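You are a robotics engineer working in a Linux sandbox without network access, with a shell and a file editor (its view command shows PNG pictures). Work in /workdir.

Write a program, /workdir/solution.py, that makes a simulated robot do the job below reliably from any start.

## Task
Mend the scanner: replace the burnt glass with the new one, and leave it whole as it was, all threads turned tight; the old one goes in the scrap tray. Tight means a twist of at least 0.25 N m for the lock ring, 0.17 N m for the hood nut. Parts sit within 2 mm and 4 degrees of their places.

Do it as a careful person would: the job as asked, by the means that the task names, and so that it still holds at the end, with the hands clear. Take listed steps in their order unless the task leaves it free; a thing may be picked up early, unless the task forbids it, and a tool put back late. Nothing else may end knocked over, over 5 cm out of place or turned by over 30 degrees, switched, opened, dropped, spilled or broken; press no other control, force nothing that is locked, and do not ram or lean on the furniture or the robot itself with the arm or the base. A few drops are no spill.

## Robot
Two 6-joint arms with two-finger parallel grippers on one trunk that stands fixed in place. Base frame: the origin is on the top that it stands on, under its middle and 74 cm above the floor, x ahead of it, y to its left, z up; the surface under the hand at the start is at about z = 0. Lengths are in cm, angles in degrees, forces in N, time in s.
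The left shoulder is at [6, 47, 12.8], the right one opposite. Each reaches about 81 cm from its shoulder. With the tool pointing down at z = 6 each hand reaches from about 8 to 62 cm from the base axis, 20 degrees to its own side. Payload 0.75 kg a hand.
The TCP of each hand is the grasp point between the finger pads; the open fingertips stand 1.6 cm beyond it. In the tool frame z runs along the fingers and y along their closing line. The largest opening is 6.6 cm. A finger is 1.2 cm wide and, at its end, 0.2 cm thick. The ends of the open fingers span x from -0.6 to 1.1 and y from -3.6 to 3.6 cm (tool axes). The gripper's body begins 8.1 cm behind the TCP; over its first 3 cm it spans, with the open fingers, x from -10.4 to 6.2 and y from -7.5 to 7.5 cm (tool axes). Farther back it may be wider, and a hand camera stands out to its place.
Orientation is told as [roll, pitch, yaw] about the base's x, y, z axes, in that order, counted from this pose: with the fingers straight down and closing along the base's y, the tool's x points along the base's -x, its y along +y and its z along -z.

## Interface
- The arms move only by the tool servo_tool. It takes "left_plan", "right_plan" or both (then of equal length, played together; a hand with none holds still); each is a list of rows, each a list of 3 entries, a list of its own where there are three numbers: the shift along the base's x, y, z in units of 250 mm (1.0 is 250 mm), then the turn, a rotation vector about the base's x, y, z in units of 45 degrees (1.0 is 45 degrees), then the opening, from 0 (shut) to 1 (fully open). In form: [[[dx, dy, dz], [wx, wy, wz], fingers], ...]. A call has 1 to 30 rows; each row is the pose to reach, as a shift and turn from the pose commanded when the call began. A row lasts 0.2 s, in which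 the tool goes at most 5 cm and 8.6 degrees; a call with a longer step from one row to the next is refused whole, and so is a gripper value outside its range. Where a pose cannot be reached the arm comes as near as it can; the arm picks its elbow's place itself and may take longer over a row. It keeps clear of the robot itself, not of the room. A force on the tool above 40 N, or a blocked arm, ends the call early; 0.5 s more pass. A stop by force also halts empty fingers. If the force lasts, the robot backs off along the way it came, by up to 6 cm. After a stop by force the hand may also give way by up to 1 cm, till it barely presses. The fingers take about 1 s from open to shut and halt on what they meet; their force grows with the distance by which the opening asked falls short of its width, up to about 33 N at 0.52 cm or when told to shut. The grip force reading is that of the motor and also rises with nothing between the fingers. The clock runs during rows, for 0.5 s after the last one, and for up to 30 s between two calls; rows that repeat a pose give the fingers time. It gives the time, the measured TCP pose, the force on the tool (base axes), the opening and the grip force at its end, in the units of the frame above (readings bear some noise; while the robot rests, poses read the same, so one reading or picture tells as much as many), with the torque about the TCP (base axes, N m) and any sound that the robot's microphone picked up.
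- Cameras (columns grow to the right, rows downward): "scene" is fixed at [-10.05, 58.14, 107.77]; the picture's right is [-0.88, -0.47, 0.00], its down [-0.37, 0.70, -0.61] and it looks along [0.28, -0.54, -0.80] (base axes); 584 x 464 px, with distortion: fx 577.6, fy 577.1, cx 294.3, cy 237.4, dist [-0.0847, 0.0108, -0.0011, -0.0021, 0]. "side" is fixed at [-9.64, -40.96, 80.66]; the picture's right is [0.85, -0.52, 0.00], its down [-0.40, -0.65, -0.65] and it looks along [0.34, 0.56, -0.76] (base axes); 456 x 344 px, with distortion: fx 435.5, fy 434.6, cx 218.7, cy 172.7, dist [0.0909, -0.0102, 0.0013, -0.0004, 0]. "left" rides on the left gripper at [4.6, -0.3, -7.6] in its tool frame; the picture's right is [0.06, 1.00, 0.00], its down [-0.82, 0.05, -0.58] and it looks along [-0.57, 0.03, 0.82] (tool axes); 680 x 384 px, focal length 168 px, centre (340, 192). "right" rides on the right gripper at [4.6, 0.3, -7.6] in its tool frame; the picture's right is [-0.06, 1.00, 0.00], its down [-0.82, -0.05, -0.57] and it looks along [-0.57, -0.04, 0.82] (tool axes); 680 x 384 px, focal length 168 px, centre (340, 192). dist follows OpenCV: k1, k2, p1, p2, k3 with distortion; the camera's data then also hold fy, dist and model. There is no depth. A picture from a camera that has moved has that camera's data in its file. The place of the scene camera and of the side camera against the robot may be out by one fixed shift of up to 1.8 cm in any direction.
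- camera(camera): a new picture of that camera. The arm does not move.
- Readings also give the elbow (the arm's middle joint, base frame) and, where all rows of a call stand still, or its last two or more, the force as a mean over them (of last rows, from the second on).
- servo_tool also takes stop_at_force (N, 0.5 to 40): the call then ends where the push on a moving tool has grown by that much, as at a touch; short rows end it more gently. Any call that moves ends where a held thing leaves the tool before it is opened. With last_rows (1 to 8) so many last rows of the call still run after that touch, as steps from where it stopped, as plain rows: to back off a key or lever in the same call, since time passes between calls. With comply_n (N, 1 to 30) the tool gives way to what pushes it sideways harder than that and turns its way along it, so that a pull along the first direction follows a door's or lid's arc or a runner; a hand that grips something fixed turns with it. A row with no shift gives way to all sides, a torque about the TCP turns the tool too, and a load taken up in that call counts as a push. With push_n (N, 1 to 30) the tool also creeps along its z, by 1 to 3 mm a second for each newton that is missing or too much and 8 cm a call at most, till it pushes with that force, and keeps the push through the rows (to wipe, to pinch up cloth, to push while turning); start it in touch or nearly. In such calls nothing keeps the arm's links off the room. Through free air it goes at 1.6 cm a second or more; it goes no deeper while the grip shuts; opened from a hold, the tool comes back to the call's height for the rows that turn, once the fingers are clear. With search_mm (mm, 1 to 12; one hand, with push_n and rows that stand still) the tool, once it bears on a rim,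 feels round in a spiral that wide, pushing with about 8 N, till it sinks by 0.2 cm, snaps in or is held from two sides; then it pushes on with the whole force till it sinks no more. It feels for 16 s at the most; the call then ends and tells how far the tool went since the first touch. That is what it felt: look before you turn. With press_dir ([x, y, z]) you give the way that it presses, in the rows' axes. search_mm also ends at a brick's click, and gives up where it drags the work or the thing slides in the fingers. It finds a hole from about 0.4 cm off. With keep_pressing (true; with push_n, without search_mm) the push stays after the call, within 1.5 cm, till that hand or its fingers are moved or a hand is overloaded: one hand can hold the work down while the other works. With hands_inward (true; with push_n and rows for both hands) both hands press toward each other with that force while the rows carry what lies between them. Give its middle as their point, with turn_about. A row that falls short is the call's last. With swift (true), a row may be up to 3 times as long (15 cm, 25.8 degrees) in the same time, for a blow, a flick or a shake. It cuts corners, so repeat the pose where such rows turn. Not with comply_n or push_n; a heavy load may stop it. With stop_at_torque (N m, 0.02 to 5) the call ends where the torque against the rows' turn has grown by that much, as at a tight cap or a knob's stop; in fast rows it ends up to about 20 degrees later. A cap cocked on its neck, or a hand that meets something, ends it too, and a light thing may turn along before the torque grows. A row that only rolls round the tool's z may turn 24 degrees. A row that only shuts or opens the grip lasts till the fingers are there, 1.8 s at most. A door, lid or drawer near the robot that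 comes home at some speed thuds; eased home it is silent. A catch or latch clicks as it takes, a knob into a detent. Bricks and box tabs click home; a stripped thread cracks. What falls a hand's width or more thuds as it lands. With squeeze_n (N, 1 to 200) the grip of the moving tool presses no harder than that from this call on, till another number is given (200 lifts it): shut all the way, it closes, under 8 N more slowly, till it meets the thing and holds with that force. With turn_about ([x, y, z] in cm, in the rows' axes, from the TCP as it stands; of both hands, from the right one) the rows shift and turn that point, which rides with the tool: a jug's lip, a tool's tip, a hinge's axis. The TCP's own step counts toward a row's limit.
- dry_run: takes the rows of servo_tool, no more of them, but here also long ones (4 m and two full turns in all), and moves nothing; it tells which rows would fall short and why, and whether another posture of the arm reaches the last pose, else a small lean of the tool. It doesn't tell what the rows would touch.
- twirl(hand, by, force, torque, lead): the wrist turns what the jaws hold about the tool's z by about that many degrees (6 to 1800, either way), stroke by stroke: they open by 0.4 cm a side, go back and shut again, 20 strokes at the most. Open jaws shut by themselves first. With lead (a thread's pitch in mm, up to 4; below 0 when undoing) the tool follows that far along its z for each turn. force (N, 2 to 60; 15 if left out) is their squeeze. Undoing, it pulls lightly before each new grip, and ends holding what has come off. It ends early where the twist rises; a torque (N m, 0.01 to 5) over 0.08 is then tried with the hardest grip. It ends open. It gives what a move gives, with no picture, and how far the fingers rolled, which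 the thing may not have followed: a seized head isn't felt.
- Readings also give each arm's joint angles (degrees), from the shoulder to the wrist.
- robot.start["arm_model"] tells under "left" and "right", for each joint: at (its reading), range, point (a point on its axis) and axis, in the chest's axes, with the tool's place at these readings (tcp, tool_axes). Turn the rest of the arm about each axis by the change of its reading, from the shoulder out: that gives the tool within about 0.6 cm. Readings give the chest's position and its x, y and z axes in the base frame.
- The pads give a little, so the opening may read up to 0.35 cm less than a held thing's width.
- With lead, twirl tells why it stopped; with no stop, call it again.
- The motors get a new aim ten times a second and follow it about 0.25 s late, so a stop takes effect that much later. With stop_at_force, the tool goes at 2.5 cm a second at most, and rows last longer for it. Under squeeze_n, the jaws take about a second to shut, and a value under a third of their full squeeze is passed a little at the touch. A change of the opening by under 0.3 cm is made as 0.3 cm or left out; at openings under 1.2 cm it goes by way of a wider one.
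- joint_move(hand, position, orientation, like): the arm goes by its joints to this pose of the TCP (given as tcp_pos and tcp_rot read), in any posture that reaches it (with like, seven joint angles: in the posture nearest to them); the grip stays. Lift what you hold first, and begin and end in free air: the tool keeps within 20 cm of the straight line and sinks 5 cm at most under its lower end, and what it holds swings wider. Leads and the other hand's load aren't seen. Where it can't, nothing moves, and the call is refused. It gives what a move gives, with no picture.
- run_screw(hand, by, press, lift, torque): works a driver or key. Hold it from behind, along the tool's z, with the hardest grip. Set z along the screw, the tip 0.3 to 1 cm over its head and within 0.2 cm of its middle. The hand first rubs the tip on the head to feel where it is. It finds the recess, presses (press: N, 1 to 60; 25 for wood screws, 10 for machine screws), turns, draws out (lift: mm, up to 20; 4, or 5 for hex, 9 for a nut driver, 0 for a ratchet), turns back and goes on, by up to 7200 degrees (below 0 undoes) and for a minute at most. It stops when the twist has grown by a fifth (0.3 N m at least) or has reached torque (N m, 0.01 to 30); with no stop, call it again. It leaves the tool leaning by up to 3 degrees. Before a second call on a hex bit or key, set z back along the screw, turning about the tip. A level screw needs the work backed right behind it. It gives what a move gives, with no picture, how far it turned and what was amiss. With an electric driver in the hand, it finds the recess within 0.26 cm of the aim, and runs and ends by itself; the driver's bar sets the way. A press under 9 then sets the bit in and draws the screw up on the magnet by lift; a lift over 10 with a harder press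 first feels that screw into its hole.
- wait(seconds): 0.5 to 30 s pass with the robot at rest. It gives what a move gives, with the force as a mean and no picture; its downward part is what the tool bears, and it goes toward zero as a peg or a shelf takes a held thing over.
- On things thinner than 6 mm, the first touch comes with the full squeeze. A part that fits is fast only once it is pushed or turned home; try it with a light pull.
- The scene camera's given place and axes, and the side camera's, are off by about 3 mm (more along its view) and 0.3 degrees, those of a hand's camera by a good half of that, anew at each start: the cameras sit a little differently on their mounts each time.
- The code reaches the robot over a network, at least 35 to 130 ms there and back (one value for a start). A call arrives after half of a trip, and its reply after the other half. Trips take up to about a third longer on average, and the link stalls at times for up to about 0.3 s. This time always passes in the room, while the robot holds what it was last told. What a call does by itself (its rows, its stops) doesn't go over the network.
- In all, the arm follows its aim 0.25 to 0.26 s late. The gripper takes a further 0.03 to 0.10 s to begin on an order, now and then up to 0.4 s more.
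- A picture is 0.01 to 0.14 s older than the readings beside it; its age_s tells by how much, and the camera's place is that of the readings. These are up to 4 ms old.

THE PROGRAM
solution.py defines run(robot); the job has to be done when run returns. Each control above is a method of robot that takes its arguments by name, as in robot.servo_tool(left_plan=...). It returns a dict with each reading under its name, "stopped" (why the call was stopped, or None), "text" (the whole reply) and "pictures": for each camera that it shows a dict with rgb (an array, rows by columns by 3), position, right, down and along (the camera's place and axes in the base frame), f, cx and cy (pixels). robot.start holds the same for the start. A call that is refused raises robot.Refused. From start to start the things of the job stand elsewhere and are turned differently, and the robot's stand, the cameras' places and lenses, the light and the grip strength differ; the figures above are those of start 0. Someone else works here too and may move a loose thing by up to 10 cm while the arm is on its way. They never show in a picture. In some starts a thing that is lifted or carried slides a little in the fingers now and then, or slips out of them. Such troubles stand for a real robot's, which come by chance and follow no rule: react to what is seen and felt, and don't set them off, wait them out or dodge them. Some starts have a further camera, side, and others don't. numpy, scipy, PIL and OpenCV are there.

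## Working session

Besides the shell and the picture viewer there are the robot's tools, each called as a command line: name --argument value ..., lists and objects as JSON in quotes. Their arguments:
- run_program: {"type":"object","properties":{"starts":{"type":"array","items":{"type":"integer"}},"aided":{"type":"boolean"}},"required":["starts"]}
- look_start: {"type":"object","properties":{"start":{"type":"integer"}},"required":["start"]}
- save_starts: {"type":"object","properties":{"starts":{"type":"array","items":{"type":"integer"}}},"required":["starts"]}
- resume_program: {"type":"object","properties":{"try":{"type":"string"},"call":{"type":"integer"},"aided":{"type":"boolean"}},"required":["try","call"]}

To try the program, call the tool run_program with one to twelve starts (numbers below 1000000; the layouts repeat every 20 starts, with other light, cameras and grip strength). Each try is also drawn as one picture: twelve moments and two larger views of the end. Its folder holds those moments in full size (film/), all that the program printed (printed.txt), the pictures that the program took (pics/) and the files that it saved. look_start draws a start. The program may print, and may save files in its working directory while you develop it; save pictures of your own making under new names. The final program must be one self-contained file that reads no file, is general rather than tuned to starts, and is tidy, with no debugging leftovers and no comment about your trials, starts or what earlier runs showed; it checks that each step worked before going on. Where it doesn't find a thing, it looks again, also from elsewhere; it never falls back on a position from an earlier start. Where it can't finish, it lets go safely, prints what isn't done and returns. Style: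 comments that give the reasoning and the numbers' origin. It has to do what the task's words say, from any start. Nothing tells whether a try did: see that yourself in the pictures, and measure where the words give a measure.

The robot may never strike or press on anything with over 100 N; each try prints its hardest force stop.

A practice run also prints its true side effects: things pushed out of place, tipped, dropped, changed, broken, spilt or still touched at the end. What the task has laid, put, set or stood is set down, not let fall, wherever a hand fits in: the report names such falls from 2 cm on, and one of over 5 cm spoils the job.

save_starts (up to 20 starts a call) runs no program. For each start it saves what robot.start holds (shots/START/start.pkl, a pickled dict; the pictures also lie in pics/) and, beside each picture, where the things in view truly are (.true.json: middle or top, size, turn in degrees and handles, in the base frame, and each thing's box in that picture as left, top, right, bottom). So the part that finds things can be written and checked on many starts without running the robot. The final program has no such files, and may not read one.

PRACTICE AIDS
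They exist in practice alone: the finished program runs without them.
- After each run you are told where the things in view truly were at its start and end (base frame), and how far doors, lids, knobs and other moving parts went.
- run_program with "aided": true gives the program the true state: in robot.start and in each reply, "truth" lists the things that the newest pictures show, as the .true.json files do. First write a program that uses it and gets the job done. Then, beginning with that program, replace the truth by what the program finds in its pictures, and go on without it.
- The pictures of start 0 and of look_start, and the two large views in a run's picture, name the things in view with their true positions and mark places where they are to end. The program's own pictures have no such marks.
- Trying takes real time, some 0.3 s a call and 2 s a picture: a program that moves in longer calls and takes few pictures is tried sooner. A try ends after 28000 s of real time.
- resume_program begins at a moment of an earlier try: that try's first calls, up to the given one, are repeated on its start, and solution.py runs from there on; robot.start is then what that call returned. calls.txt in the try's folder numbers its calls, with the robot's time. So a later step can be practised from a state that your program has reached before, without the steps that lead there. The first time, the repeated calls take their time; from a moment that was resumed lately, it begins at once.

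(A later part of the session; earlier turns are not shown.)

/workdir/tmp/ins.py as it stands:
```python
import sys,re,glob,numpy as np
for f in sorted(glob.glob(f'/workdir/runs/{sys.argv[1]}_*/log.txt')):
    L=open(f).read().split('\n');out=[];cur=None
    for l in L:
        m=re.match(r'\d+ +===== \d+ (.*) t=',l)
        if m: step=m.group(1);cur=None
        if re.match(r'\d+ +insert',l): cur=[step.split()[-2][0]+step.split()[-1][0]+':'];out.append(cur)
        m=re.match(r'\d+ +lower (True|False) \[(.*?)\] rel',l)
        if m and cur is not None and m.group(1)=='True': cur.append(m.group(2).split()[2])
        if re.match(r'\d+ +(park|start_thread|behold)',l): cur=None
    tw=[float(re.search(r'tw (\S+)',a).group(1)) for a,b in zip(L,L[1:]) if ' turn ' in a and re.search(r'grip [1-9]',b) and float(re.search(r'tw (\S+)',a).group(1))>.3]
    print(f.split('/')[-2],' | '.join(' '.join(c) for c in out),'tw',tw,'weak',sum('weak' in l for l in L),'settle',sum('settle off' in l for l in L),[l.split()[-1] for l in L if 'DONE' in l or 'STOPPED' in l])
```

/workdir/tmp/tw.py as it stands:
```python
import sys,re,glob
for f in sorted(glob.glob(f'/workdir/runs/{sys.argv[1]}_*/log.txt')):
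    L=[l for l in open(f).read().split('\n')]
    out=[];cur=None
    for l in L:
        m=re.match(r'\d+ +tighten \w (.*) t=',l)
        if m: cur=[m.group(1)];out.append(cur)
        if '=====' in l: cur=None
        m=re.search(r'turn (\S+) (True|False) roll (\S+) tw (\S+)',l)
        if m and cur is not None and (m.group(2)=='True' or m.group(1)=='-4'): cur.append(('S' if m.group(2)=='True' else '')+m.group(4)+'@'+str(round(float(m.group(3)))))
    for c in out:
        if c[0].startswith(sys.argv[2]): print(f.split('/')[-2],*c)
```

run_program --starts '[92,93,94,95,96,97,98,99,100,101,102,103]' --aided true

```text
start 92: the program ran to its end; ended at 1101 s after 730 calls; force stops 0; side effects: none; picture: runs/041_start92/film.png
truly, at the start (base frame, cm): new glass middle [23.7, 34.9, 0.8], turned -151.0 degrees; seal ring middle [14.5, 10.0, 8.8], turned -90.0 degrees; air hood middle [14.5, 10.0, 9.4], turned -90.0 degrees; lock ring middle [14.5, 10.0, 8.3], turned -90.0 degrees; hood nut middle [14.5, 17.0, 8.0], turned -90.0 degrees; hood nut middle [14.5, 3.0, 8.0], turned -90.0 degrees; burnt glass middle [14.5, 10.0, 8.0], turned -90.0 degrees; scrap tray top [31.3, -21.8, 0.4], turned -77.0 degrees; leaflet middle [43.6, 24.8, 13.3], turned -91.0 degrees; scrap tray middle [31.3, -21.8, 1.3], turned -77.0 degrees
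truly, at the end (base frame, cm): new glass middle [14.5, 10.0, 8.0], turned -164.0 degrees; seal ring middle [14.4, 10.1, 8.8], turned -102.0 degrees; air hood middle [14.4, 10.0, 9.4], turned -90.0 degrees; lock ring middle [14.5, 10.0, 8.3], turned -61.0 degrees; hood nut middle [14.5, 17.0, 8.0], turned 151.0 degrees; hood nut middle [14.5, 3.0, 8.0], turned 154.0 degrees; burnt glass middle [31.5, -21.6, 1.2], turned -179.0 degrees; scrap tray top [31.4, -21.8, 0.4], turned -77.0 degrees; leaflet middle [43.6, 24.8, 13.3], turned -91.0 degrees; scrap tray middle [31.4, -21.8, 1.3], turned -77.0 degrees
Setback: the new glass does not sit right

start 93: the program ran to its end; ended at 1067 s after 599 calls; force stops 0; side effects: none; picture: runs/041_start93/film.png
truly, at the start (base frame, cm): new glass middle [31.8, 33.8, 0.8], turned 56.0 degrees; seal ring middle [24.5, 5.0, 8.8], turned -90.0 degrees; air hood middle [24.5, 5.0, 9.4], turned -90.0 degrees; lock ring middle [24.5, 5.0, 8.3], turned -90.0 degrees; hood nut middle [24.5, 12.0, 8.0], turned -90.0 degrees; hood nut middle [24.5, -2.0, 8.0], turned -90.0 degrees; burnt glass middle [24.5, 5.0, 8.0], turned -90.0 degrees; scrap tray top [43.0, -14.1, 0.4], turned -122.0 degrees; leaflet middle [46.8, 18.8, 13.3], turned -89.0 degrees; scrap tray middle [43.0, -14.1, 1.3], turned -122.0 degrees
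truly, at the end (base frame, cm): new glass middle [24.5, 5.0, 8.0], turned 162.0 degrees; seal ring middle [24.5, 4.9, 8.8], turned 105.0 degrees; air hood middle [24.4, 5.0, 9.4], turned -90.0 degrees; lock ring middle [24.5, 5.0, 8.3], turned -119.0 degrees; hood nut middle [24.5, 12.0, 8.0], turned -52.0 degrees; hood nut middle [24.5, -2.0, 8.0], turned -18.0 degrees; burnt glass middle [42.9, -14.0, 1.2], turned -105.0 degrees; scrap tray top [43.0, -14.1, 0.4], turned -122.0 degrees; leaflet middle [46.8, 18.8, 13.3], turned -89.0 degrees; scrap tray middle [43.0, -14.1, 1.3], turned -122.0 degrees

start 94: the program ran to its end; ended at 1054 s after 630 calls; force stops 0; side effects: none; picture: runs/041_start94/film.png
truly, at the start (base frame, cm): new glass middle [27.0, 27.0, 0.8], turned -175.0 degrees; seal ring middle [34.5, 0.0, 8.8], turned -90.0 degrees; air hood middle [34.5, 0.0, 9.4], turned -90.0 degrees; lock ring middle [34.5, 0.0, 8.3], turned -90.0 degrees; hood nut middle [34.5, 7.0, 8.0], turned -90.0 degrees; hood nut middle [34.5, -7.0, 8.0], turned -90.0 degrees; burnt glass middle [34.5, 0.0, 8.0], turned -90.0 degrees; scrap tray top [47.3, -32.2, 0.4], turned -80.0 degrees; scrap tray middle [47.3, -32.2, 1.3], turned -80.0 degrees; leaflet middle [60.5, 7.3, 13.3], turned -96.0 degrees
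truly, at the end (base frame, cm): new glass middle [34.5, -0.1, 8.0], turned -177.0 degrees; seal ring middle [34.4, -0.1, 8.8], turned -91.0 degrees; air hood middle [34.4, 0.0, 9.4], turned -90.0 degrees; lock ring middle [34.5, 0.0, 8.3], turned -10.0 degrees; hood nut middle [34.5, 7.0, 8.0], turned -57.0 degrees; hood nut middle [34.5, -7.0, 8.0], turned -9.0 degrees; burnt glass middle [47.5, -32.3, 1.2], turned -120.0 degrees; scrap tray top [47.4, -32.2, 0.4], turned -80.0 degrees; scrap tray middle [47.4, -32.2, 1.3], turned -80.0 degrees

start 95: the program ran to its end; ended at 1056 s after 606 calls; force stops 0; side effects: none; picture: runs/041_start95/film.png
truly, at the start (base frame, cm): new glass middle [13.9, 1.8, 0.8], turned -151.0 degrees; seal ring middle [24.5, 0.0, 8.8], turned -90.0 degrees; air hood middle [24.5, 0.0, 9.4], turned -90.0 degrees; lock ring middle [24.5, 0.0, 8.3], turned -90.0 degrees; hood nut middle [24.5, 7.0, 8.0], turned -90.0 degrees; hood nut middle [24.5, -7.0, 8.0], turned -90.0 degrees; burnt glass middle [24.5, 0.0, 8.0], turned -90.0 degrees; scrap tray top [27.9, -19.0, 0.4], turned -93.0 degrees; scrap tray middle [27.9, -19.0, 1.3], turned -93.0 degrees; leaflet middle [55.1, 4.2, 13.3], turned -91.0 degrees
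truly, at the end (base frame, cm): new glass middle [24.5, 0.0, 8.0], turned 162.0 degrees; air hood middle [24.5, 0.0, 9.4], turned -90.0 degrees; lock ring middle [24.5, 0.0, 8.3], turned 116.0 degrees; hood nut middle [24.5, 7.0, 8.0], turned -38.0 degrees; hood nut middle [24.5, -7.0, 8.0], turned 94.0 degrees; burnt glass middle [28.1, -19.0, 1.2], turned -89.0 degrees; scrap tray top [27.9, -19.0, 0.4], turned -93.0 degrees; scrap tray middle [27.9, -19.0, 1.3], turned -93.0 degrees

start 96: the program ran to its end; ended at 1119 s after 698 calls; force stops 0; side effects: none; picture: runs/041_start96/film.png
truly, at the start (base frame, cm): new glass middle [4.0, 12.8, 0.8], turned -156.0 degrees; air hood middle [19.5, 10.0, 9.4], turned -90.0 degrees; lock ring middle [19.5, 10.0, 8.3], turned -90.0 degrees; hood nut middle [19.5, 17.0, 8.0], turned -90.0 degrees; hood nut middle [19.5, 3.0, 8.0], turned -90.0 degrees; burnt glass middle [19.5, 10.0, 8.0], turned -90.0 degrees; scrap tray top [17.1, -11.9, 0.4], turned -58.0 degrees; leaflet middle [43.7, 20.5, 13.3], turned -73.0 degrees
truly, at the end (base frame, cm): new glass middle [19.5, 10.1, 8.0], turned 84.0 degrees; air hood middle [19.5, 10.0, 9.4], turned -90.0 degrees; lock ring middle [19.5, 10.0, 8.3], turned -58.0 degrees; hood nut middle [19.5, 17.0, 8.0], turned -41.0 degrees; hood nut middle [19.5, 3.0, 8.0], turned -85.0 degrees; burnt glass middle [17.2, -11.8, 1.2], turned -120.0 degrees; scrap tray top [17.1, -11.8, 0.4], turned -58.0 degrees; leaflet middle [43.7, 20.5, 13.3], turned -73.0 degrees
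Setback: stopped in row 26 (left hand): the held thing left the tool; the commanded pose is now the measured one
Setback: stopped in row 1 (left hand): the held thing left the tool; the commanded pose is now the measured one

start 97: the program ran to its end; ended at 1051 s after 645 calls; force stops 0; side effects: none; picture: runs/041_start97/film.png
truly, at the start (base frame, cm): new glass middle [11.1, 15.4, 0.8], turned -43.0 degrees; seal ring middle [24.5, 10.0, 8.8], turned -90.0 degrees; air hood middle [24.5, 10.0, 9.4], turned -90.0 degrees; lock ring middle [24.5, 10.0, 8.3], turned -90.0 degrees; hood nut middle [24.5, 17.0, 8.0], turned -90.0 degrees; hood nut middle [24.5, 3.0, 8.0], turned -90.0 degrees; burnt glass middle [24.5, 10.0, 8.0], turned -90.0 degrees; scrap tray top [19.9, -22.5, 0.4], turned -70.0 degrees; leaflet middle [52.5, 17.5, 13.3], turned -84.0 degrees; scrap tray middle [19.9, -22.5, 1.3], turned -70.0 degrees
truly, at the end (base frame, cm): new glass middle [24.6, 10.0, 8.0], turned 1.0 degrees; seal ring middle [24.6, 10.0, 8.8], turned 149.0 degrees; air hood middle [24.5, 10.1, 9.4], turned -90.0 degrees; lock ring middle [24.5, 10.0, 8.3], turned -34.0 degrees; hood nut middle [24.5, 17.0, 8.0], turned -66.0 degrees; hood nut middle [24.5, 3.0, 8.0], turned 122.0 degrees; burnt glass middle [19.8, -22.7, 1.2], turned -149.0 degrees; scrap tray top [20.0, -22.5, 0.4], turned -70.0 degrees; scrap tray middle [20.0, -22.5, 1.3], turned -70.0 degrees; leaflet middle [52.5, 17.5, 13.3], turned -84.0 degrees
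Setback: stopped in row 19 (left hand): the held thing left the tool; the commanded pose is now the measured one

start 98: the program ran to its end; ended at 1132 s after 666 calls; force stops 0; side effects: none; picture: runs/041_start98/film.png
truly, at the start (base frame, cm): new glass middle [21.2, 30.0, 0.8], turned 28.0 degrees; seal ring middle [29.5, 0.0, 8.8], turned -90.0 degrees; air hood middle [29.5, 0.0, 9.4], turned -90.0 degrees; lock ring middle [29.5, 0.0, 8.3], turned -90.0 degrees; hood nut middle [29.5, 7.0, 8.0], turned -90.0 degrees; hood nut middle [29.5, -7.0, 8.0], turned -90.0 degrees; burnt glass middle [29.5, 0.0, 8.0], turned -90.0 degrees; scrap tray top [28.7, -33.8, 0.4], turned -117.0 degrees; leaflet middle [47.1, 4.0, 13.3], turned -81.0 degrees; scrap tray middle [28.7, -33.8, 1.3], turned -117.0 degrees
truly, at the end (base frame, cm): new glass middle [29.5, 0.1, 8.0], turned 33.0 degrees; air hood middle [29.5, 0.1, 9.4], turned -90.0 degrees; lock ring middle [29.5, 0.0, 8.3], turned -62.0 degrees; hood nut middle [29.5, 7.0, 8.0], turned -25.0 degrees; hood nut middle [29.5, -7.0, 8.0], turned -10.0 degrees; burnt glass middle [28.4, -33.8, 1.2], turned -105.0 degrees; scrap tray top [28.7, -33.8, 0.4], turned -117.0 degrees; scrap tray middle [28.7, -33.8, 1.3], turned -117.0 degrees
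Setback: stopped in row 10 (left hand): the held thing left the tool; the commanded pose is now the measured one
Setback: the hood nut is not where it was
Setback: stopped in row 5 (left hand): the held thing left the tool; the commanded pose is now the measured one

start 99: the program ran to its end; ended at 1032 s after 643 calls; force stops 0; side effects: none; picture: runs/041_start99/film.png
truly, at the start (base frame, cm): new glass middle [9.5, 19.6, 0.8], turned 42.0 degrees; seal ring middle [14.5, 5.0, 8.8], turned -90.0 degrees; air hood middle [14.5, 5.0, 9.4], turned -90.0 degrees; lock ring middle [14.5, 5.0, 8.3], turned -90.0 degrees; hood nut middle [14.5, 12.0, 8.0], turned -90.0 degrees; hood nut middle [14.5, -2.0, 8.0], turned -90.0 degrees; burnt glass middle [14.5, 5.0, 8.0], turned -90.0 degrees; scrap tray top [14.1, -21.4, 0.4], turned -95.0 degrees; leaflet middle [39.4, 7.0, 13.3], turned -91.0 degrees; scrap tray middle [14.1, -21.4, 1.3], turned -95.0 degrees
truly, at the end (base frame, cm): new glass middle [14.5, 5.0, 8.0], turned 26.0 degrees; seal ring middle [14.5, 5.1, 8.8], turned -180.0 degrees; air hood middle [14.6, 5.1, 9.4], turned -90.0 degrees; lock ring middle [14.5, 5.0, 8.3], turned -85.0 degrees; hood nut middle [14.5, 12.0, 8.0], turned 141.0 degrees; hood nut middle [14.5, -2.0, 8.0], turned 48.0 degrees; burnt glass middle [14.0, -21.5, 1.2], turned -59.0 degrees; scrap tray top [14.1, -21.4, 0.4], turned -95.0 degrees; scrap tray middle [14.1, -21.4, 1.3], turned -95.0 degrees; leaflet middle [39.4, 7.0, 13.3], turned -91.0 degrees

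start 100: the program ran to its end; ended at 962 s after 559 calls; force stops 0; side effects: none; picture: runs/041_start100/film.png
truly, at the start (base frame, cm): new glass middle [37.8, 1.2, 0.8], turned -105.0 degrees; seal ring middle [24.5, 5.0, 8.8], turned -90.0 degrees; air hood middle [24.5, 5.0, 9.4], turned -90.0 degrees; lock ring middle [24.5, 5.0, 8.3], turned -90.0 degrees; hood nut middle [24.5, 12.0, 8.0], turned -90.0 degrees; hood nut middle [24.5, -2.0, 8.0], turned -90.0 degrees; burnt glass middle [24.5, 5.0, 8.0], turned -90.0 degrees; scrap tray top [23.7, -16.5, 0.4], turned -131.0 degrees; scrap tray middle [23.7, -16.5, 1.3], turned -131.0 degrees; leaflet middle [54.2, -3.1, 13.3], turned -93.0 degrees
truly, at the end (base frame, cm): new glass middle [24.5, 5.1, 8.0], turned -119.0 degrees; air hood middle [24.5, 5.0, 9.4], turned -90.0 degrees; lock ring middle [24.5, 5.0, 8.3], turned 12.0 degrees; hood nut middle [24.5, 12.0, 8.0], turned 137.0 degrees; hood nut middle [24.5, -2.0, 8.0], turned 178.0 degrees; burnt glass middle [23.6, -16.9, 1.2], turned -74.0 degrees; scrap tray top [23.7, -16.5, 0.4], turned -131.0 degrees; scrap tray middle [23.7, -16.5, 1.3], turned -131.0 degrees

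start 101: the program ran to its end; ended at 1003 s after 605 calls; force stops 0; side effects: none; picture: runs/041_start101/film.png
truly, at the start (base frame, cm): new glass middle [18.7, 15.1, 0.8], turned -151.0 degrees; seal ring middle [19.5, -5.0, 8.8], turned -90.0 degrees; air hood middle [19.5, -5.0, 9.4], turned -90.0 degrees; lock ring middle [19.5, -5.0, 8.3], turned -90.0 degrees; hood nut middle [19.5, 2.0, 8.0], turned -90.0 degrees; hood nut middle [19.5, -12.0, 8.0], turned -90.0 degrees; burnt glass middle [19.5, -5.0, 8.0], turned -90.0 degrees; scrap tray top [37.2, -36.4, 0.4], turned -76.0 degrees; leaflet middle [43.5, 3.4, 13.3], turned -103.0 degrees; scrap tray middle [37.2, -36.4, 1.3], turned -76.0 degrees
truly, at the end (base frame, cm): new glass middle [19.5, -5.0, 8.0], turned -122.0 degrees; seal ring middle [19.5, -5.1, 8.8], turned 45.0 degrees; air hood middle [19.5, -5.1, 9.4], turned -90.0 degrees; lock ring middle [19.5, -5.0, 8.3], turned 176.0 degrees; hood nut middle [19.5, 2.0, 8.0], turned 165.0 degrees; hood nut middle [19.5, -12.0, 8.0], turned 160.0 degrees; burnt glass middle [37.5, -36.6, 1.2], turned -119.0 degrees; scrap tray top [37.3, -36.4, 0.4], turned -76.0 degrees; scrap tray middle [37.3, -36.4, 1.3], turned -76.0 degrees

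start 102: the program ran to its end; ended at 1040 s after 650 calls; force stops 0; side effects: none; picture: runs/041_start102/film.png
truly, at the start (base frame, cm): new glass middle [17.2, 23.1, 0.8], turned 24.0 degrees; seal ring middle [14.5, 5.0, 8.8], turned -90.0 degrees; air hood middle [14.5, 5.0, 9.4], turned -90.0 degrees; lock ring middle [14.5, 5.0, 8.3], turned -90.0 degrees; hood nut middle [14.5, 12.0, 8.0], turned -90.0 degrees; hood nut middle [14.5, -2.0, 8.0], turned -90.0 degrees; burnt glass middle [14.5, 5.0, 8.0], turned -90.0 degrees; scrap tray top [13.8, -20.8, 0.4], turned -100.0 degrees; leaflet middle [37.5, 8.1, 13.3], turned -108.0 degrees; scrap tray middle [13.8, -20.8, 1.3], turned -100.0 degrees
truly, at the end (base frame, cm): new glass middle [14.5, 5.0, 8.0], turned -22.0 degrees; seal ring middle [14.5, 5.0, 8.8], turned -45.0 degrees; air hood middle [14.5, 5.1, 9.4], turned -90.0 degrees; lock ring middle [14.5, 5.0, 8.3], turned -100.0 degrees; hood nut middle [14.5, 12.0, 8.0], turned -174.0 degrees; hood nut middle [14.5, -2.0, 8.0], turned 178.0 degrees; burnt glass middle [13.6, -20.8, 1.2], turned -58.0 degrees; scrap tray top [13.8, -20.8, 0.4], turned -100.0 degrees; leaflet middle [37.5, 8.1, 13.3], turned -108.0 degrees; scrap tray middle [13.8, -20.8, 1.3], turned -100.0 degrees

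start 103: the program ran to its end; ended at 1141 s after 681 calls; force stops 0; side effects: none; picture: runs/041_start103/film.png
truly, at the start (base frame, cm): new glass middle [18.3, 28.1, 0.8], turned 143.0 degrees; air hood middle [24.5, 10.0, 9.4], turned -90.0 degrees; lock ring middle [24.5, 10.0, 8.3], turned -90.0 degrees; hood nut middle [24.5, 17.0, 8.0], turned -90.0 degrees; hood nut middle [24.5, 3.0, 8.0], turned -90.0 degrees; burnt glass middle [24.5, 10.0, 8.0], turned -90.0 degrees; scrap tray top [24.1, -22.2, 0.4], turned -67.0 degrees; leaflet middle [50.9, 16.4, 13.3], turned -96.0 degrees; scrap tray middle [24.1, -22.2, 1.3], turned -67.0 degrees
truly, at the end (base frame, cm): new glass middle [24.6, 10.0, 8.0], turned 157.0 degrees; air hood middle [24.5, 10.1, 9.4], turned -90.0 degrees; lock ring middle [24.5, 10.0, 8.3], turned -4.0 degrees; hood nut middle [24.5, 17.0, 8.0], turned 11.0 degrees; hood nut middle [24.5, 3.0, 8.0], turned 74.0 degrees; burnt glass middle [24.4, -22.3, 1.2], turned -149.0 degrees; scrap tray top [24.1, -22.2, 0.4], turned -67.0 degrees; scrap tray middle [24.1, -22.2, 1.3], turned -67.0 degrees; leaflet middle [50.9, 16.4, 13.3], turned -96.0 degrees
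Setback: the hood nut is not where it was
```

```bash
cd /workdir; python3 tmp/ins.py 041; python3 tmp/tw.py 041 lock; python3 tmp/tw.py 041 hood; grep -c SAG runs/041_*/log.txt; grep -h "SAG" runs/041_*/log.txt | cut -c1-150 | head -20; grep -n -B22 -A50 "does not sit right" runs/041_start92/log.txt | cut -c1-220
```

```text
041_start100 ng: 7.46 | sr: | lr: 7.42 | th: 6.23 | hn: 7.26 | hn: 7.17 tw [0.68, 0.39, 0.45] weak 0 settle 3 ['real=851']
041_start101 ng: 7.32 | sr: | lr: 9.63 7.42 | th: | hn: 7.3 | hn: 7.11 tw [0.64, 0.42, 0.36] weak 0 settle 2 ['real=879']
041_start102 ng: 7.37 | sr: | lr: 7.4 | th: | hn: 7.28 | hn: 7.23 tw [0.55, 0.34, 0.34] weak 0 settle 7 ['real=965']
041_start103 ng: 7.42 | sr: 8.26 | lr: 7.42 | th: 6.26 | hn: 7.27 | hn: 7.44 tw [] weak 0 settle 6 ['real=990']
041_start92 ng: 7.61 | ng: 7.57 | sr: | lr: 7.65 | th: | hn: 7.26 | hn: 7.11 tw [0.53, 0.48, 0.41] weak 0 settle 4 ['real=979']
041_start93 ng: | sr: | lr: 7.21 | th: | hn: | hn: 7.45 tw [0.53, 0.38, 0.4] weak 0 settle 3 ['real=962']
041_start94 ng: 8.87 7.63 | sr: 9.75 8.95 | lr: 10.07 7.2 | th: 7.97 8.93 | hn: 7.21 | hn: 7.11 tw [0.56, 0.38, 0.37] weak 0 settle 2 ['real=971']
041_start95 ng: 7.27 | sr: 8.15 | lr: 9.14 9.94 7.77 7.38 | th: | hn: 7.25 | hn: 7.33 tw [0.61, 0.36, 0.38] weak 0 settle 6 ['real=937']
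041_start96 ng: 7.36 | sr: | lr: 7.42 | th: 6.3 | hn: | hn: 7.26 | hn: | hn: 7.33 tw [0.54, 0.38, 0.43] weak 2 settle 4 ['real=980']
041_start97 ng: 7.38 | sr: | lr: 7.43 | th: 6.27 | hn: 7.24 | hn: 7.23 tw [0.58, 0.42, 0.39] weak 0 settle 3 ['real=986']
041_start98 ng: 7.34 | sr: 9.04 8.68 | lr: 10.64 7.37 | th: 6.24 | hn: 7.25 | hn: | hn: 7.31 tw [0.51, 0.36, 0.41] weak 1 settle 5 ['real=1003']
041_start99 ng: 7.37 | sr: | lr: 7.49 | th: 6.36 | hn: 7.33 | hn: 7.35 tw [0.5, 0.36, 0.41] weak 0 settle 2 ['real=931']
041_start100 lock ring S-0.19@131 0.18@129 0.26@125 0.29@121 0.37@117 0.5@113 0.68@109
041_start101 lock ring S-0.13@88 0.2@85 0.27@81 0.33@77 0.41@73 0.49@69 0.64@65
041_start102 lock ring S-0.14@142 0.23@139 0.28@136 0.36@131 0.43@127 0.55@124
041_start103 lock ring S-0.2@128 0.2@126 0.27@122 0.35@118 0.41@114 0.5@111
041_start92 lock ring S-0.23@139 0.28@136 0.35@133 0.39@129 0.53@125
041_start93 lock ring S-0.19@128 0.22@126 0.29@122 0.33@118 0.41@114 0.53@110
041_start94 lock ring S-0.15@123 0.19@121 0.23@117 0.31@113 0.31@109 0.45@106 0.56@102
041_start95 lock ring S-0.19@139 0.21@136 0.22@132 0.3@128 0.4@125 0.46@121 0.61@117
041_start96 lock ring S-0.18@137 0.2@135 0.23@131 0.31@127 0.38@123 0.44@119 0.54@115
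041_start97 lock ring S-0.22@125 0.27@123 0.31@119 0.32@115 0.46@111 0.58@107
041_start98 lock ring S-0.11@141 0.13@138 0.21@134 0.31@130 0.29@126 0.42@123 0.51@119
041_start99 lock ring S-0.16@142 0.22@139 0.26@135 0.36@132 0.4@128 0.5@124
041_start100 hood nut S-0.15@146 0.24@144 0.28@140 0.32@136 0.39@132
041_start100 hood nut S-0.21@-107 0.24@-109 0.32@-113 0.31@-117 0.25@-121 0.27@-125 0.36@-129 0.45@-133
041_start101 hood nut S-0.2@153 0.21@151 0.32@147 0.31@143 0.42@139
041_start101 hood nut S-0.2@-95 0.23@-97 0.25@-101 0.3@-105 0.36@-109 0.36@-113
041_start102 hood nut S-0.11@136 0.2@133 0.21@129 0.3@125 0.27@121 0.26@117 0.35@113 0.34@109
041_start102 hood nut S-0.21@-94 0.29@-96 0.34@-100 0.21@-104 0.35@-108 0.34@-112
041_start103 hood nut S-0.2@-14 0.3@-16 0.27@-20 0.29@-24 0.37@-28 0.4@-32
041_start103 hood nut S-0.27@-106 0.31@-109 0.28@-113 0.28@-116 0.28@-121 0.33@-124 0.39@-128
041_start92 hood nut S-0.26@-6 0.41@-8 0.48@-12
041_start92 hood nut S-0.23@-96 0.23@-99 0.31@-103 0.25@-106 0.31@-111 0.33@-114 0.26@-119 0.23@-123 0.36@-126 0.41@-130
041_start93 hood nut S-0.18@145 0.19@143 0.29@139 0.31@135 0.35@131 0.38@127
041_start93 hood nut S-0.28@-116 0.33@-118 0.4@-121
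041_start94 hood nut S-0.18@150 0.26@148 0.32@144 0.38@140
041_start94 hood nut S-0.22@-115 0.27@-118 0.26@-121 0.35@-125 0.37@-129
041_start95 hood nut S-0.14@144 0.25@141 0.23@137 0.32@133 0.36@129
041_start95 hood nut S-0.19@-104 0.25@-107 0.28@-111 0.32@-114 0.33@-118 0.38@-122
041_start96 hood nut S-0.2@-14 0.26@-16 0.34@-20 0.38@-24
041_start96 hood nut S-0.22@-100 0.3@-103 0.3@-107 0.23@-111 0.3@-115 0.36@-119 0.43@-123
041_start97 hood nut S-0.2@-17 0.31@-19 0.36@-23 0.42@-27
041_start97 hood nut S-0.19@-109 0.23@-111 0.32@-116 0.33@-119 0.25@-123 0.31@-128 0.36@-131 0.39@-135
041_start98 hood nut S-0.19@150 0.31@148 0.33@144 0.36@140
041_start98 hood nut S-0.14@-104 0.22@-106 0.3@-110 0.35@-114 0.41@-118
041_start99 hood nut S-0.15@137 0.19@135 0.24@130 0.25@126 0.33@122 0.33@119 0.36@115
041_start99 hood nut S-0.22@-100 0.29@-102 0.32@-106 0.29@-110 0.32@-114 0.41@-118
runs/041_start100/log.txt:0
runs/041_start101/log.txt:0
runs/041_start102/log.txt:0
runs/041_start103/log.txt:0
runs/041_start92/log.txt:0
runs/041_start93/log.txt:0
runs/041_start94/log.txt:0
runs/041_start95/log.txt:0
runs/041_start96/log.txt:1
runs/041_start97/log.txt:0
runs/041_start98/log.txt:0
runs/041_start99/log.txt:6
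609     SAG left [-1.01 -0.8  -0.82  1.45  0.37 -3.39] q [ 44.61 -16.23 138.04   0.21  58.97 -74.05]
286    SAG right [ 0.02  2.02 -0.14  0.07 -3.08  0.  ] q [ 73.24  -4.59 134.63   1.66  48.55  -3.02]
287     SAG right [ 0.02  2.02 -0.14  0.07 -3.08  0.  ] q [ 73.25  -4.42 134.76   1.41  48.04  -2.76]
288     SAG right [ 0.02  2.02 -0.14  0.07 -3.08  0.  ] q [ 73.28  -4.06 134.93   1.43  47.42  -2.75]
289     SAG right [ 0.02  2.02 -0.14  0.07 -3.08  0.  ] q [ 73.34  -3.72 135.25   1.44  46.55  -2.41]
290     SAG right [ 0.02  2.02 -0.14  0.07 -3.08  0.  ] q [ 73.45  -3.02 135.31   0.88  45.98  -1.83]
291     SAG right [ 0.02  2.02 -0.14  0.07 -3.08  0.  ] q [ 73.3   -3.07 135.56   1.22  45.39  -2.72]
200-322  ===== 7 put on the new glass t=487.8 real=452
201-325  travel r [ 33.56 -42.08  31.23] [-0.1 -0.3 10.4] F [ 0.2  0.7 -1.9] T 0.02 w 5.17
202-326  pick l new glass t=492.4 real=455
203-328   travel l [22.86 35.71  6.47] [  0.    0.3 -29.9] F [ 1.  -0.2  1.1] T 0.0 w 5.17
204-329   see 0 l [22.86 35.71  6.47] [  0.    0.3 -29.9] F [ 1.  -0.2  1.1] T 0.0 w 5.17 [13.8  10.41 -0.4 ] [ 0.72 -0.44  0.84  1.15 -0.93  3.11]
205-329   behold [23.3  34.72 -0.1 ] 0.0 0.1 rel [ 9.33 24.37 -0.1 ] TRUE [23.7 34.9  0.8] tilt 0 yaw -151.0
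206-330   settle off [-0.14  0.11  0.08]
207-331   see 0 l [23.46 34.65  3.93] [  0.    0.1 -29.8] F [0.3 0.6 1.6] T -0.04 w 5.17 [13.8  10.41 -0.4 ] [ 0.72 -0.44  0.84  1.15 -0.93  3.11]
208-331   behold [23.32 34.77 -0.11] 0.1 0.1 rel [ 9.35 24.42 -0.11] TRUE [23.7 34.9  0.8] tilt 0 yaw -151.0
209-334   grip 0.0 l [23.63 34.7   2.15] [  0.3  -0.3 -29.7] F [ 1.4  0.1 -0.2] T 0.04 w 3.48
210-336   see 0 tip [ 0.3  -0.01  2.26] hold [0.41 0.  ] mid [23.36 34.86  2.99] rel [ 9.39 24.51  2.99] TRUE [23.8 35.   3.1] tilt 1 yaw -151.0
211-336  insert l t=504.0 real=465
212-339   travel l [26.57 13.46  4.07] [  0.1   0.7 -45. ] F [ 0.2 -0.5  0.8] T 0.03 w 3.48
213-341   travel l [14.09 10.19 11.3 ] [  0.    0.6 -45.6] F [-0.1 -0.9  0.7] T 0.04 w 3.48
214-342   see 2 tip [ 0.31 -0.01  2.24] hold [0.28 0.01] mid [13.92 10.42  9.76] rel [0.06 0.02 9.76] TRUE [14.4 10.   9.9] tilt 1 yaw -167.0
215-345   lower False [13.82 10.38  8.11] rel [-0.04 -0.01  8.11] [-0.1 -0.5  1. ]
216-346   see 3 tip [ 0.33 -0.    2.22] hold [ 0.2 -0. ] mid [13.86 10.4   8.82] rel [-0.04  0.03  8.82] TRUE [14.3 10.   9. ] tilt 1 yaw -167.0
217-349   lower True [13.88 10.32  7.61] rel [-0.02 -0.05  7.61] [0.3 1.  8.3]
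218-350   see 3 tip [0.33 0.01 2.23] hold [-0.62 -0.  ] mid [13.91 10.33  8.34] rel [-0.01 -0.03  8.34] TRUE [14.3  9.9  8.5] tilt 2 yaw -167.0
219-351  grip 5.2 l [14.17 10.03  9.82] [ -0.2  -0.4 -45.4] F [ 1.2 -1.2 -0.2] T 0.02 w 5.19
220-353  see 3 l [14.17 10.15 11.85] [ -0.3  -0.6 -45.4] F [ 0.1  0.4 -1.4] T 0.01 w 5.19 [13.92 10.36 -0.3 ] [ 0.57 -0.36  1.02  1.09 -1.23  3.1 ]
221-353  behold [14.02 10.52  7.4 ] 0.8 -15.6 rel [0.1  0.16 7.4 ] TRUE [14.6 10.   8.1] tilt 0 yaw -166.0
222:353  PRINT Setback: the new glass does not sit right
223-355  TRUTH [('new glass', [14.6, 10.0, 8.1], 0), ('seal ring', [19.5, -6.0, 0.5], 0), ('air hood', [1.2, 19.2, 3.2], 0), ('lock ring', [9.0, 26.6, 1.3], 0), ('hood nut', [21.4, 25.5, 1.4], 0), ('hood nut', [28.9, 4.4
224-355   recover l t=521.4 real=485
225-356   recover r t=525.1 real=486
226-358   examine l new glass t=525.1 real=486
227-361    travel l [19.32 13.39 14.4 ] [   0.8   -0.3 -150.2] F [ 1.3 -2.5 -0.3] T 0.02 w 6.59
228-362    see 0 l [19.32 13.39 14.4 ] [   0.8   -0.3 -150.2] F [ 1.3 -2.5 -0.3] T 0.02 w 6.59 [13.92 10.36 -0.3 ] [ 0.57 -0.36  1.02  1.09 -1.23  3.1 ]
229-363    travel l [13.95 16.54 14.33] [  0.1  -0.2 -90.2] F [ 0.2 -2.6  0.7] T -0.02 w 6.59
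230-364    see 3 l [13.94 16.46 14.39] [ -0.2  -0.4 -90.2] F [ 0.2 -2.6  0.7] T -0.02 w 6.59 [13.96 10.33 -0.31] [ 0.44 -0.32  0.87  1.39 -1.24  2.84]
231-366    travel l [ 8.75 13.55 13.87] [  0.8   0.6 -29.7] F [-0.2  2.7 -1.9] T -0.05 w 6.59
232-367    see 0 l [ 8.75 13.55 13.87] [  0.8   0.6 -29.7] F [-0.2  2.7 -1.9] T -0.05 w 6.59 [13.96 10.33 -0.31] [ 0.44 -0.32  0.87  1.39 -1.24  2.84]
233-367       identify 0.79 1.3
234-367  examined [14.03 10.45  8.01] [0.02 0.01 1.  ] 1.5 -0.1 TRUE [14.6 10.   8.1] tilt 0 yaw -166.0
235-369  pick l new glass t=539.1 real=497
236-371   travel l [14.2  10.47 11.55] [  0.3   0.3 -45.8] F [-0.8  2.1 -0.4] T 0.0 w 5.1
237-372   see 3 l [14.29 10.48 11.53] [  0.4   0.3 -45.7] F [-0.8  2.1 -0.4] T 0.0 w 5.1 [14.   10.32 -0.32] [ 0.31 -0.28  0.86  1.34 -1.23  2.74]
238-372   behold [14.14 10.38  7.25] 1.2 -0.2 rel [0.14 0.06 7.25] TRUE [14.6 10.   8.1] tilt 0 yaw -166.0
239-374   see 3 l [14.46 10.1  11.35] [  0.   -0.2 -45.1] F [-1.2  3.9 -0.7] T 0.0 w 5.1 [14.01 10.32 -0.32] [ 0.3  -0.29  0.87  1.31 -1.2   2.74]
240-374   behold [14.19 10.37  7.19] 1.2 -0.1 rel [0.18 0.06 7.19] TRUE [14.6 10.   8.1] tilt 0 yaw -166.0
241-378   grip 0.0 l [14.42 10.22  9.5 ] [  0.3   0.3 -45.1] F [-0.8  0.1  0.7] T -0.02 w 3.47
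242-380   see 3 tip [ 0.24 -0.01  2.34] hold [1.07 0.01] mid [14.16 10.51  9.85] rel [0.14 0.2  9.85] TRUE [14.5 10.2 10. ] tilt 0 yaw -167.0
243-380  insert l t=551.1 real=505
244-383   travel l [14.17 10.32 11.24] [  0.2   1.5 -45.7] F [-1.7  2.9 -1. ] T 0.0 w 3.46
245-384   see 3 tip [ 0.23 -0.    2.34] hold [ 1.14 -0.01] mid [13.98 10.52  9.64] rel [-0.05  0.22  9.64] TRUE [14.3 10.2  9.8] tilt 1 yaw -167.0
246-388   lower False [14.05 10.24  8.4 ] rel [ 0.01 -0.07  8.4 ] [ 1.1 -0.6  1.7]
247-389   see 3 tip [ 0.23 -0.01  2.35] hold [1.16 0.01] mid [14.05 10.25  9.13] rel [ 0.01 -0.04  9.13] TRUE [14.4  9.9  9.3] tilt 1 yaw -167.0
248-393   lower True [14.07 10.23  7.57] rel [ 0.03 -0.07  7.57] [ 0.2 -0.3  9.9]
249-394   see 3 tip [ 0.24 -0.    2.32] hold [0.92 0.02] mid [14.07 10.25  8.36] rel [ 0.03 -0.05  8.36] TRUE [14.4  9.9  8.5] tilt 2 yaw -167.0
250-396   lower False [14.03 10.08  8.36] rel [-0.01 -0.21  8.36] [ 0.1 -0.8  1.8]
251-397   see 3 tip [ 0.23 -0.    2.32] hold [1.09 0.02] mid [14.03 10.06  9.11] rel [-0.02 -0.23  9.11] TRUE [14.3  9.7  9.3] tilt 1 yaw -168.0
252-402   lower False [14.14 10.35  7.28] rel [0.08 0.05 7.28] [ 1.9 -0.4  1.5]
253-403   see 3 tip [0.25 0.   2.31] hold [0.92 0.01] mid [14.13 10.36  8.04] rel [0.07 0.07 8.04] TRUE [14.4 10.   8.2] tilt 1 yaw -166.0
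254-404  grip 5.2 l [14.29 10.1   9.6 ] [  0.1   0.9 -44.7] F [-0.1  0.8  0.4] T 0.04 w 5.17
255-406  see 3 l [14.37 10.   11.61] [  0.2   0.8 -44.4] F [-0.2 -0.6 -1.1] T -0.06 w 5.17 [14.06 10.29 -0.35] [ 0.37 -0.23  0.91  1.14 -1.27  2.8 ]
256-406  behold [14.09 10.39  7.22] 0.1 0.1 rel [0.03 0.1  7.22] TRUE [14.4 10.   8.1] tilt 0 yaw -165.0
257-406  ===== 8 put on the seal ring t=570.4 real=523
258-407  pick l seal ring t=570.4 real=524
259-409   travel l [19.56 -5.88  6.  ] [  0.1  -0.2 -75.3] F [ 1.3 -0.7  1.7] T 0.02 w 5.58
260-410   see 0 l [19.56 -5.88  6.  ] [  0.1  -0.2 -75.3] F [ 1.3 -0.7  1.7] T 0.02 w 5.58 [14.06 10.29 -0.35] [ 0.37 -0.23  0.91  1.14 -1.27  2.8 ]
261-410   behold [18.97 -5.82 -0.18] 0.1 -44.7 rel [  5.01 -16.08  -0.18] TRUE [19.5 -6.   0.5] tilt 0 yaw -135.0
262-412   see 0 l [19.09 -6.2   3.19] [ -0.1  -0.1 -74.7] F [ 0.8 -1.   1.1] T -0.03 w 5.58 [14.06 10.29 -0.35] [ 0.37 -0.23  0.91  1.14 -1.27  2.8 ]
263-412   behold [19.01 -5.83 -0.26] 0.1 -44.7 rel [  5.05 -16.09  -0.26] TRUE [19.5 -6.   0.5] tilt 0 yaw -135.0
264-415   grip 0.0 l [19.16 -6.17  1.54] [  0.1   0.6 -75.1] F [ 0.3 -1.8  2.1] T -0.01 w 4.12
265-417   see 0 tip [ 0.35 -0.    1.83] hold [ 1.21 -0.  ] mid [18.98 -5.47  1.96] rel [  5.02 -15.74   1.96] TRUE [19.4 -5.6  2.2] tilt 1 yaw -135.0
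266-417  insert l t=582.8 real=534
267-420   travel l [14.11 10.02 11.96] [ -0.1   1.2 -45.8] F [-0.2 -0.4  0.2] T -0.03 w 4.12
268-421   see 3 tip [ 0.38 -0.    1.8 ] hold [1.02 0.02] mid [13.82 10.29 10.68] rel [-0.24 -0.01 10.68] TRUE [14.1 10.  11. ] tilt 1 yaw -106.0
269-425   lower False [14.09 10.29  9.32] rel [0.03 0.   9.32] [-0.1  0.3  2.1]
270-426   see 3 tip [0.4  0.   1.76] hold [0.85 0.02] mid [14.07 10.33  9.85] rel [0.01 0.04 9.85] TRUE [14.3 10.  10.1] tilt 0 yaw -105.0
271-430   lower False [14.13 10.24  8.2 ] rel [ 0.07 -0.05  8.2 ] [0.  0.3 1.1]
272-431   see 3 tip [0.36 0.01 1.83] hold [-0.09 -0.03] mid [14.17 10.21  8.64] rel [ 0.11 -0.08  8.64] TRUE [14.4  9.9  9. ] tilt 4 yaw -106.0
```

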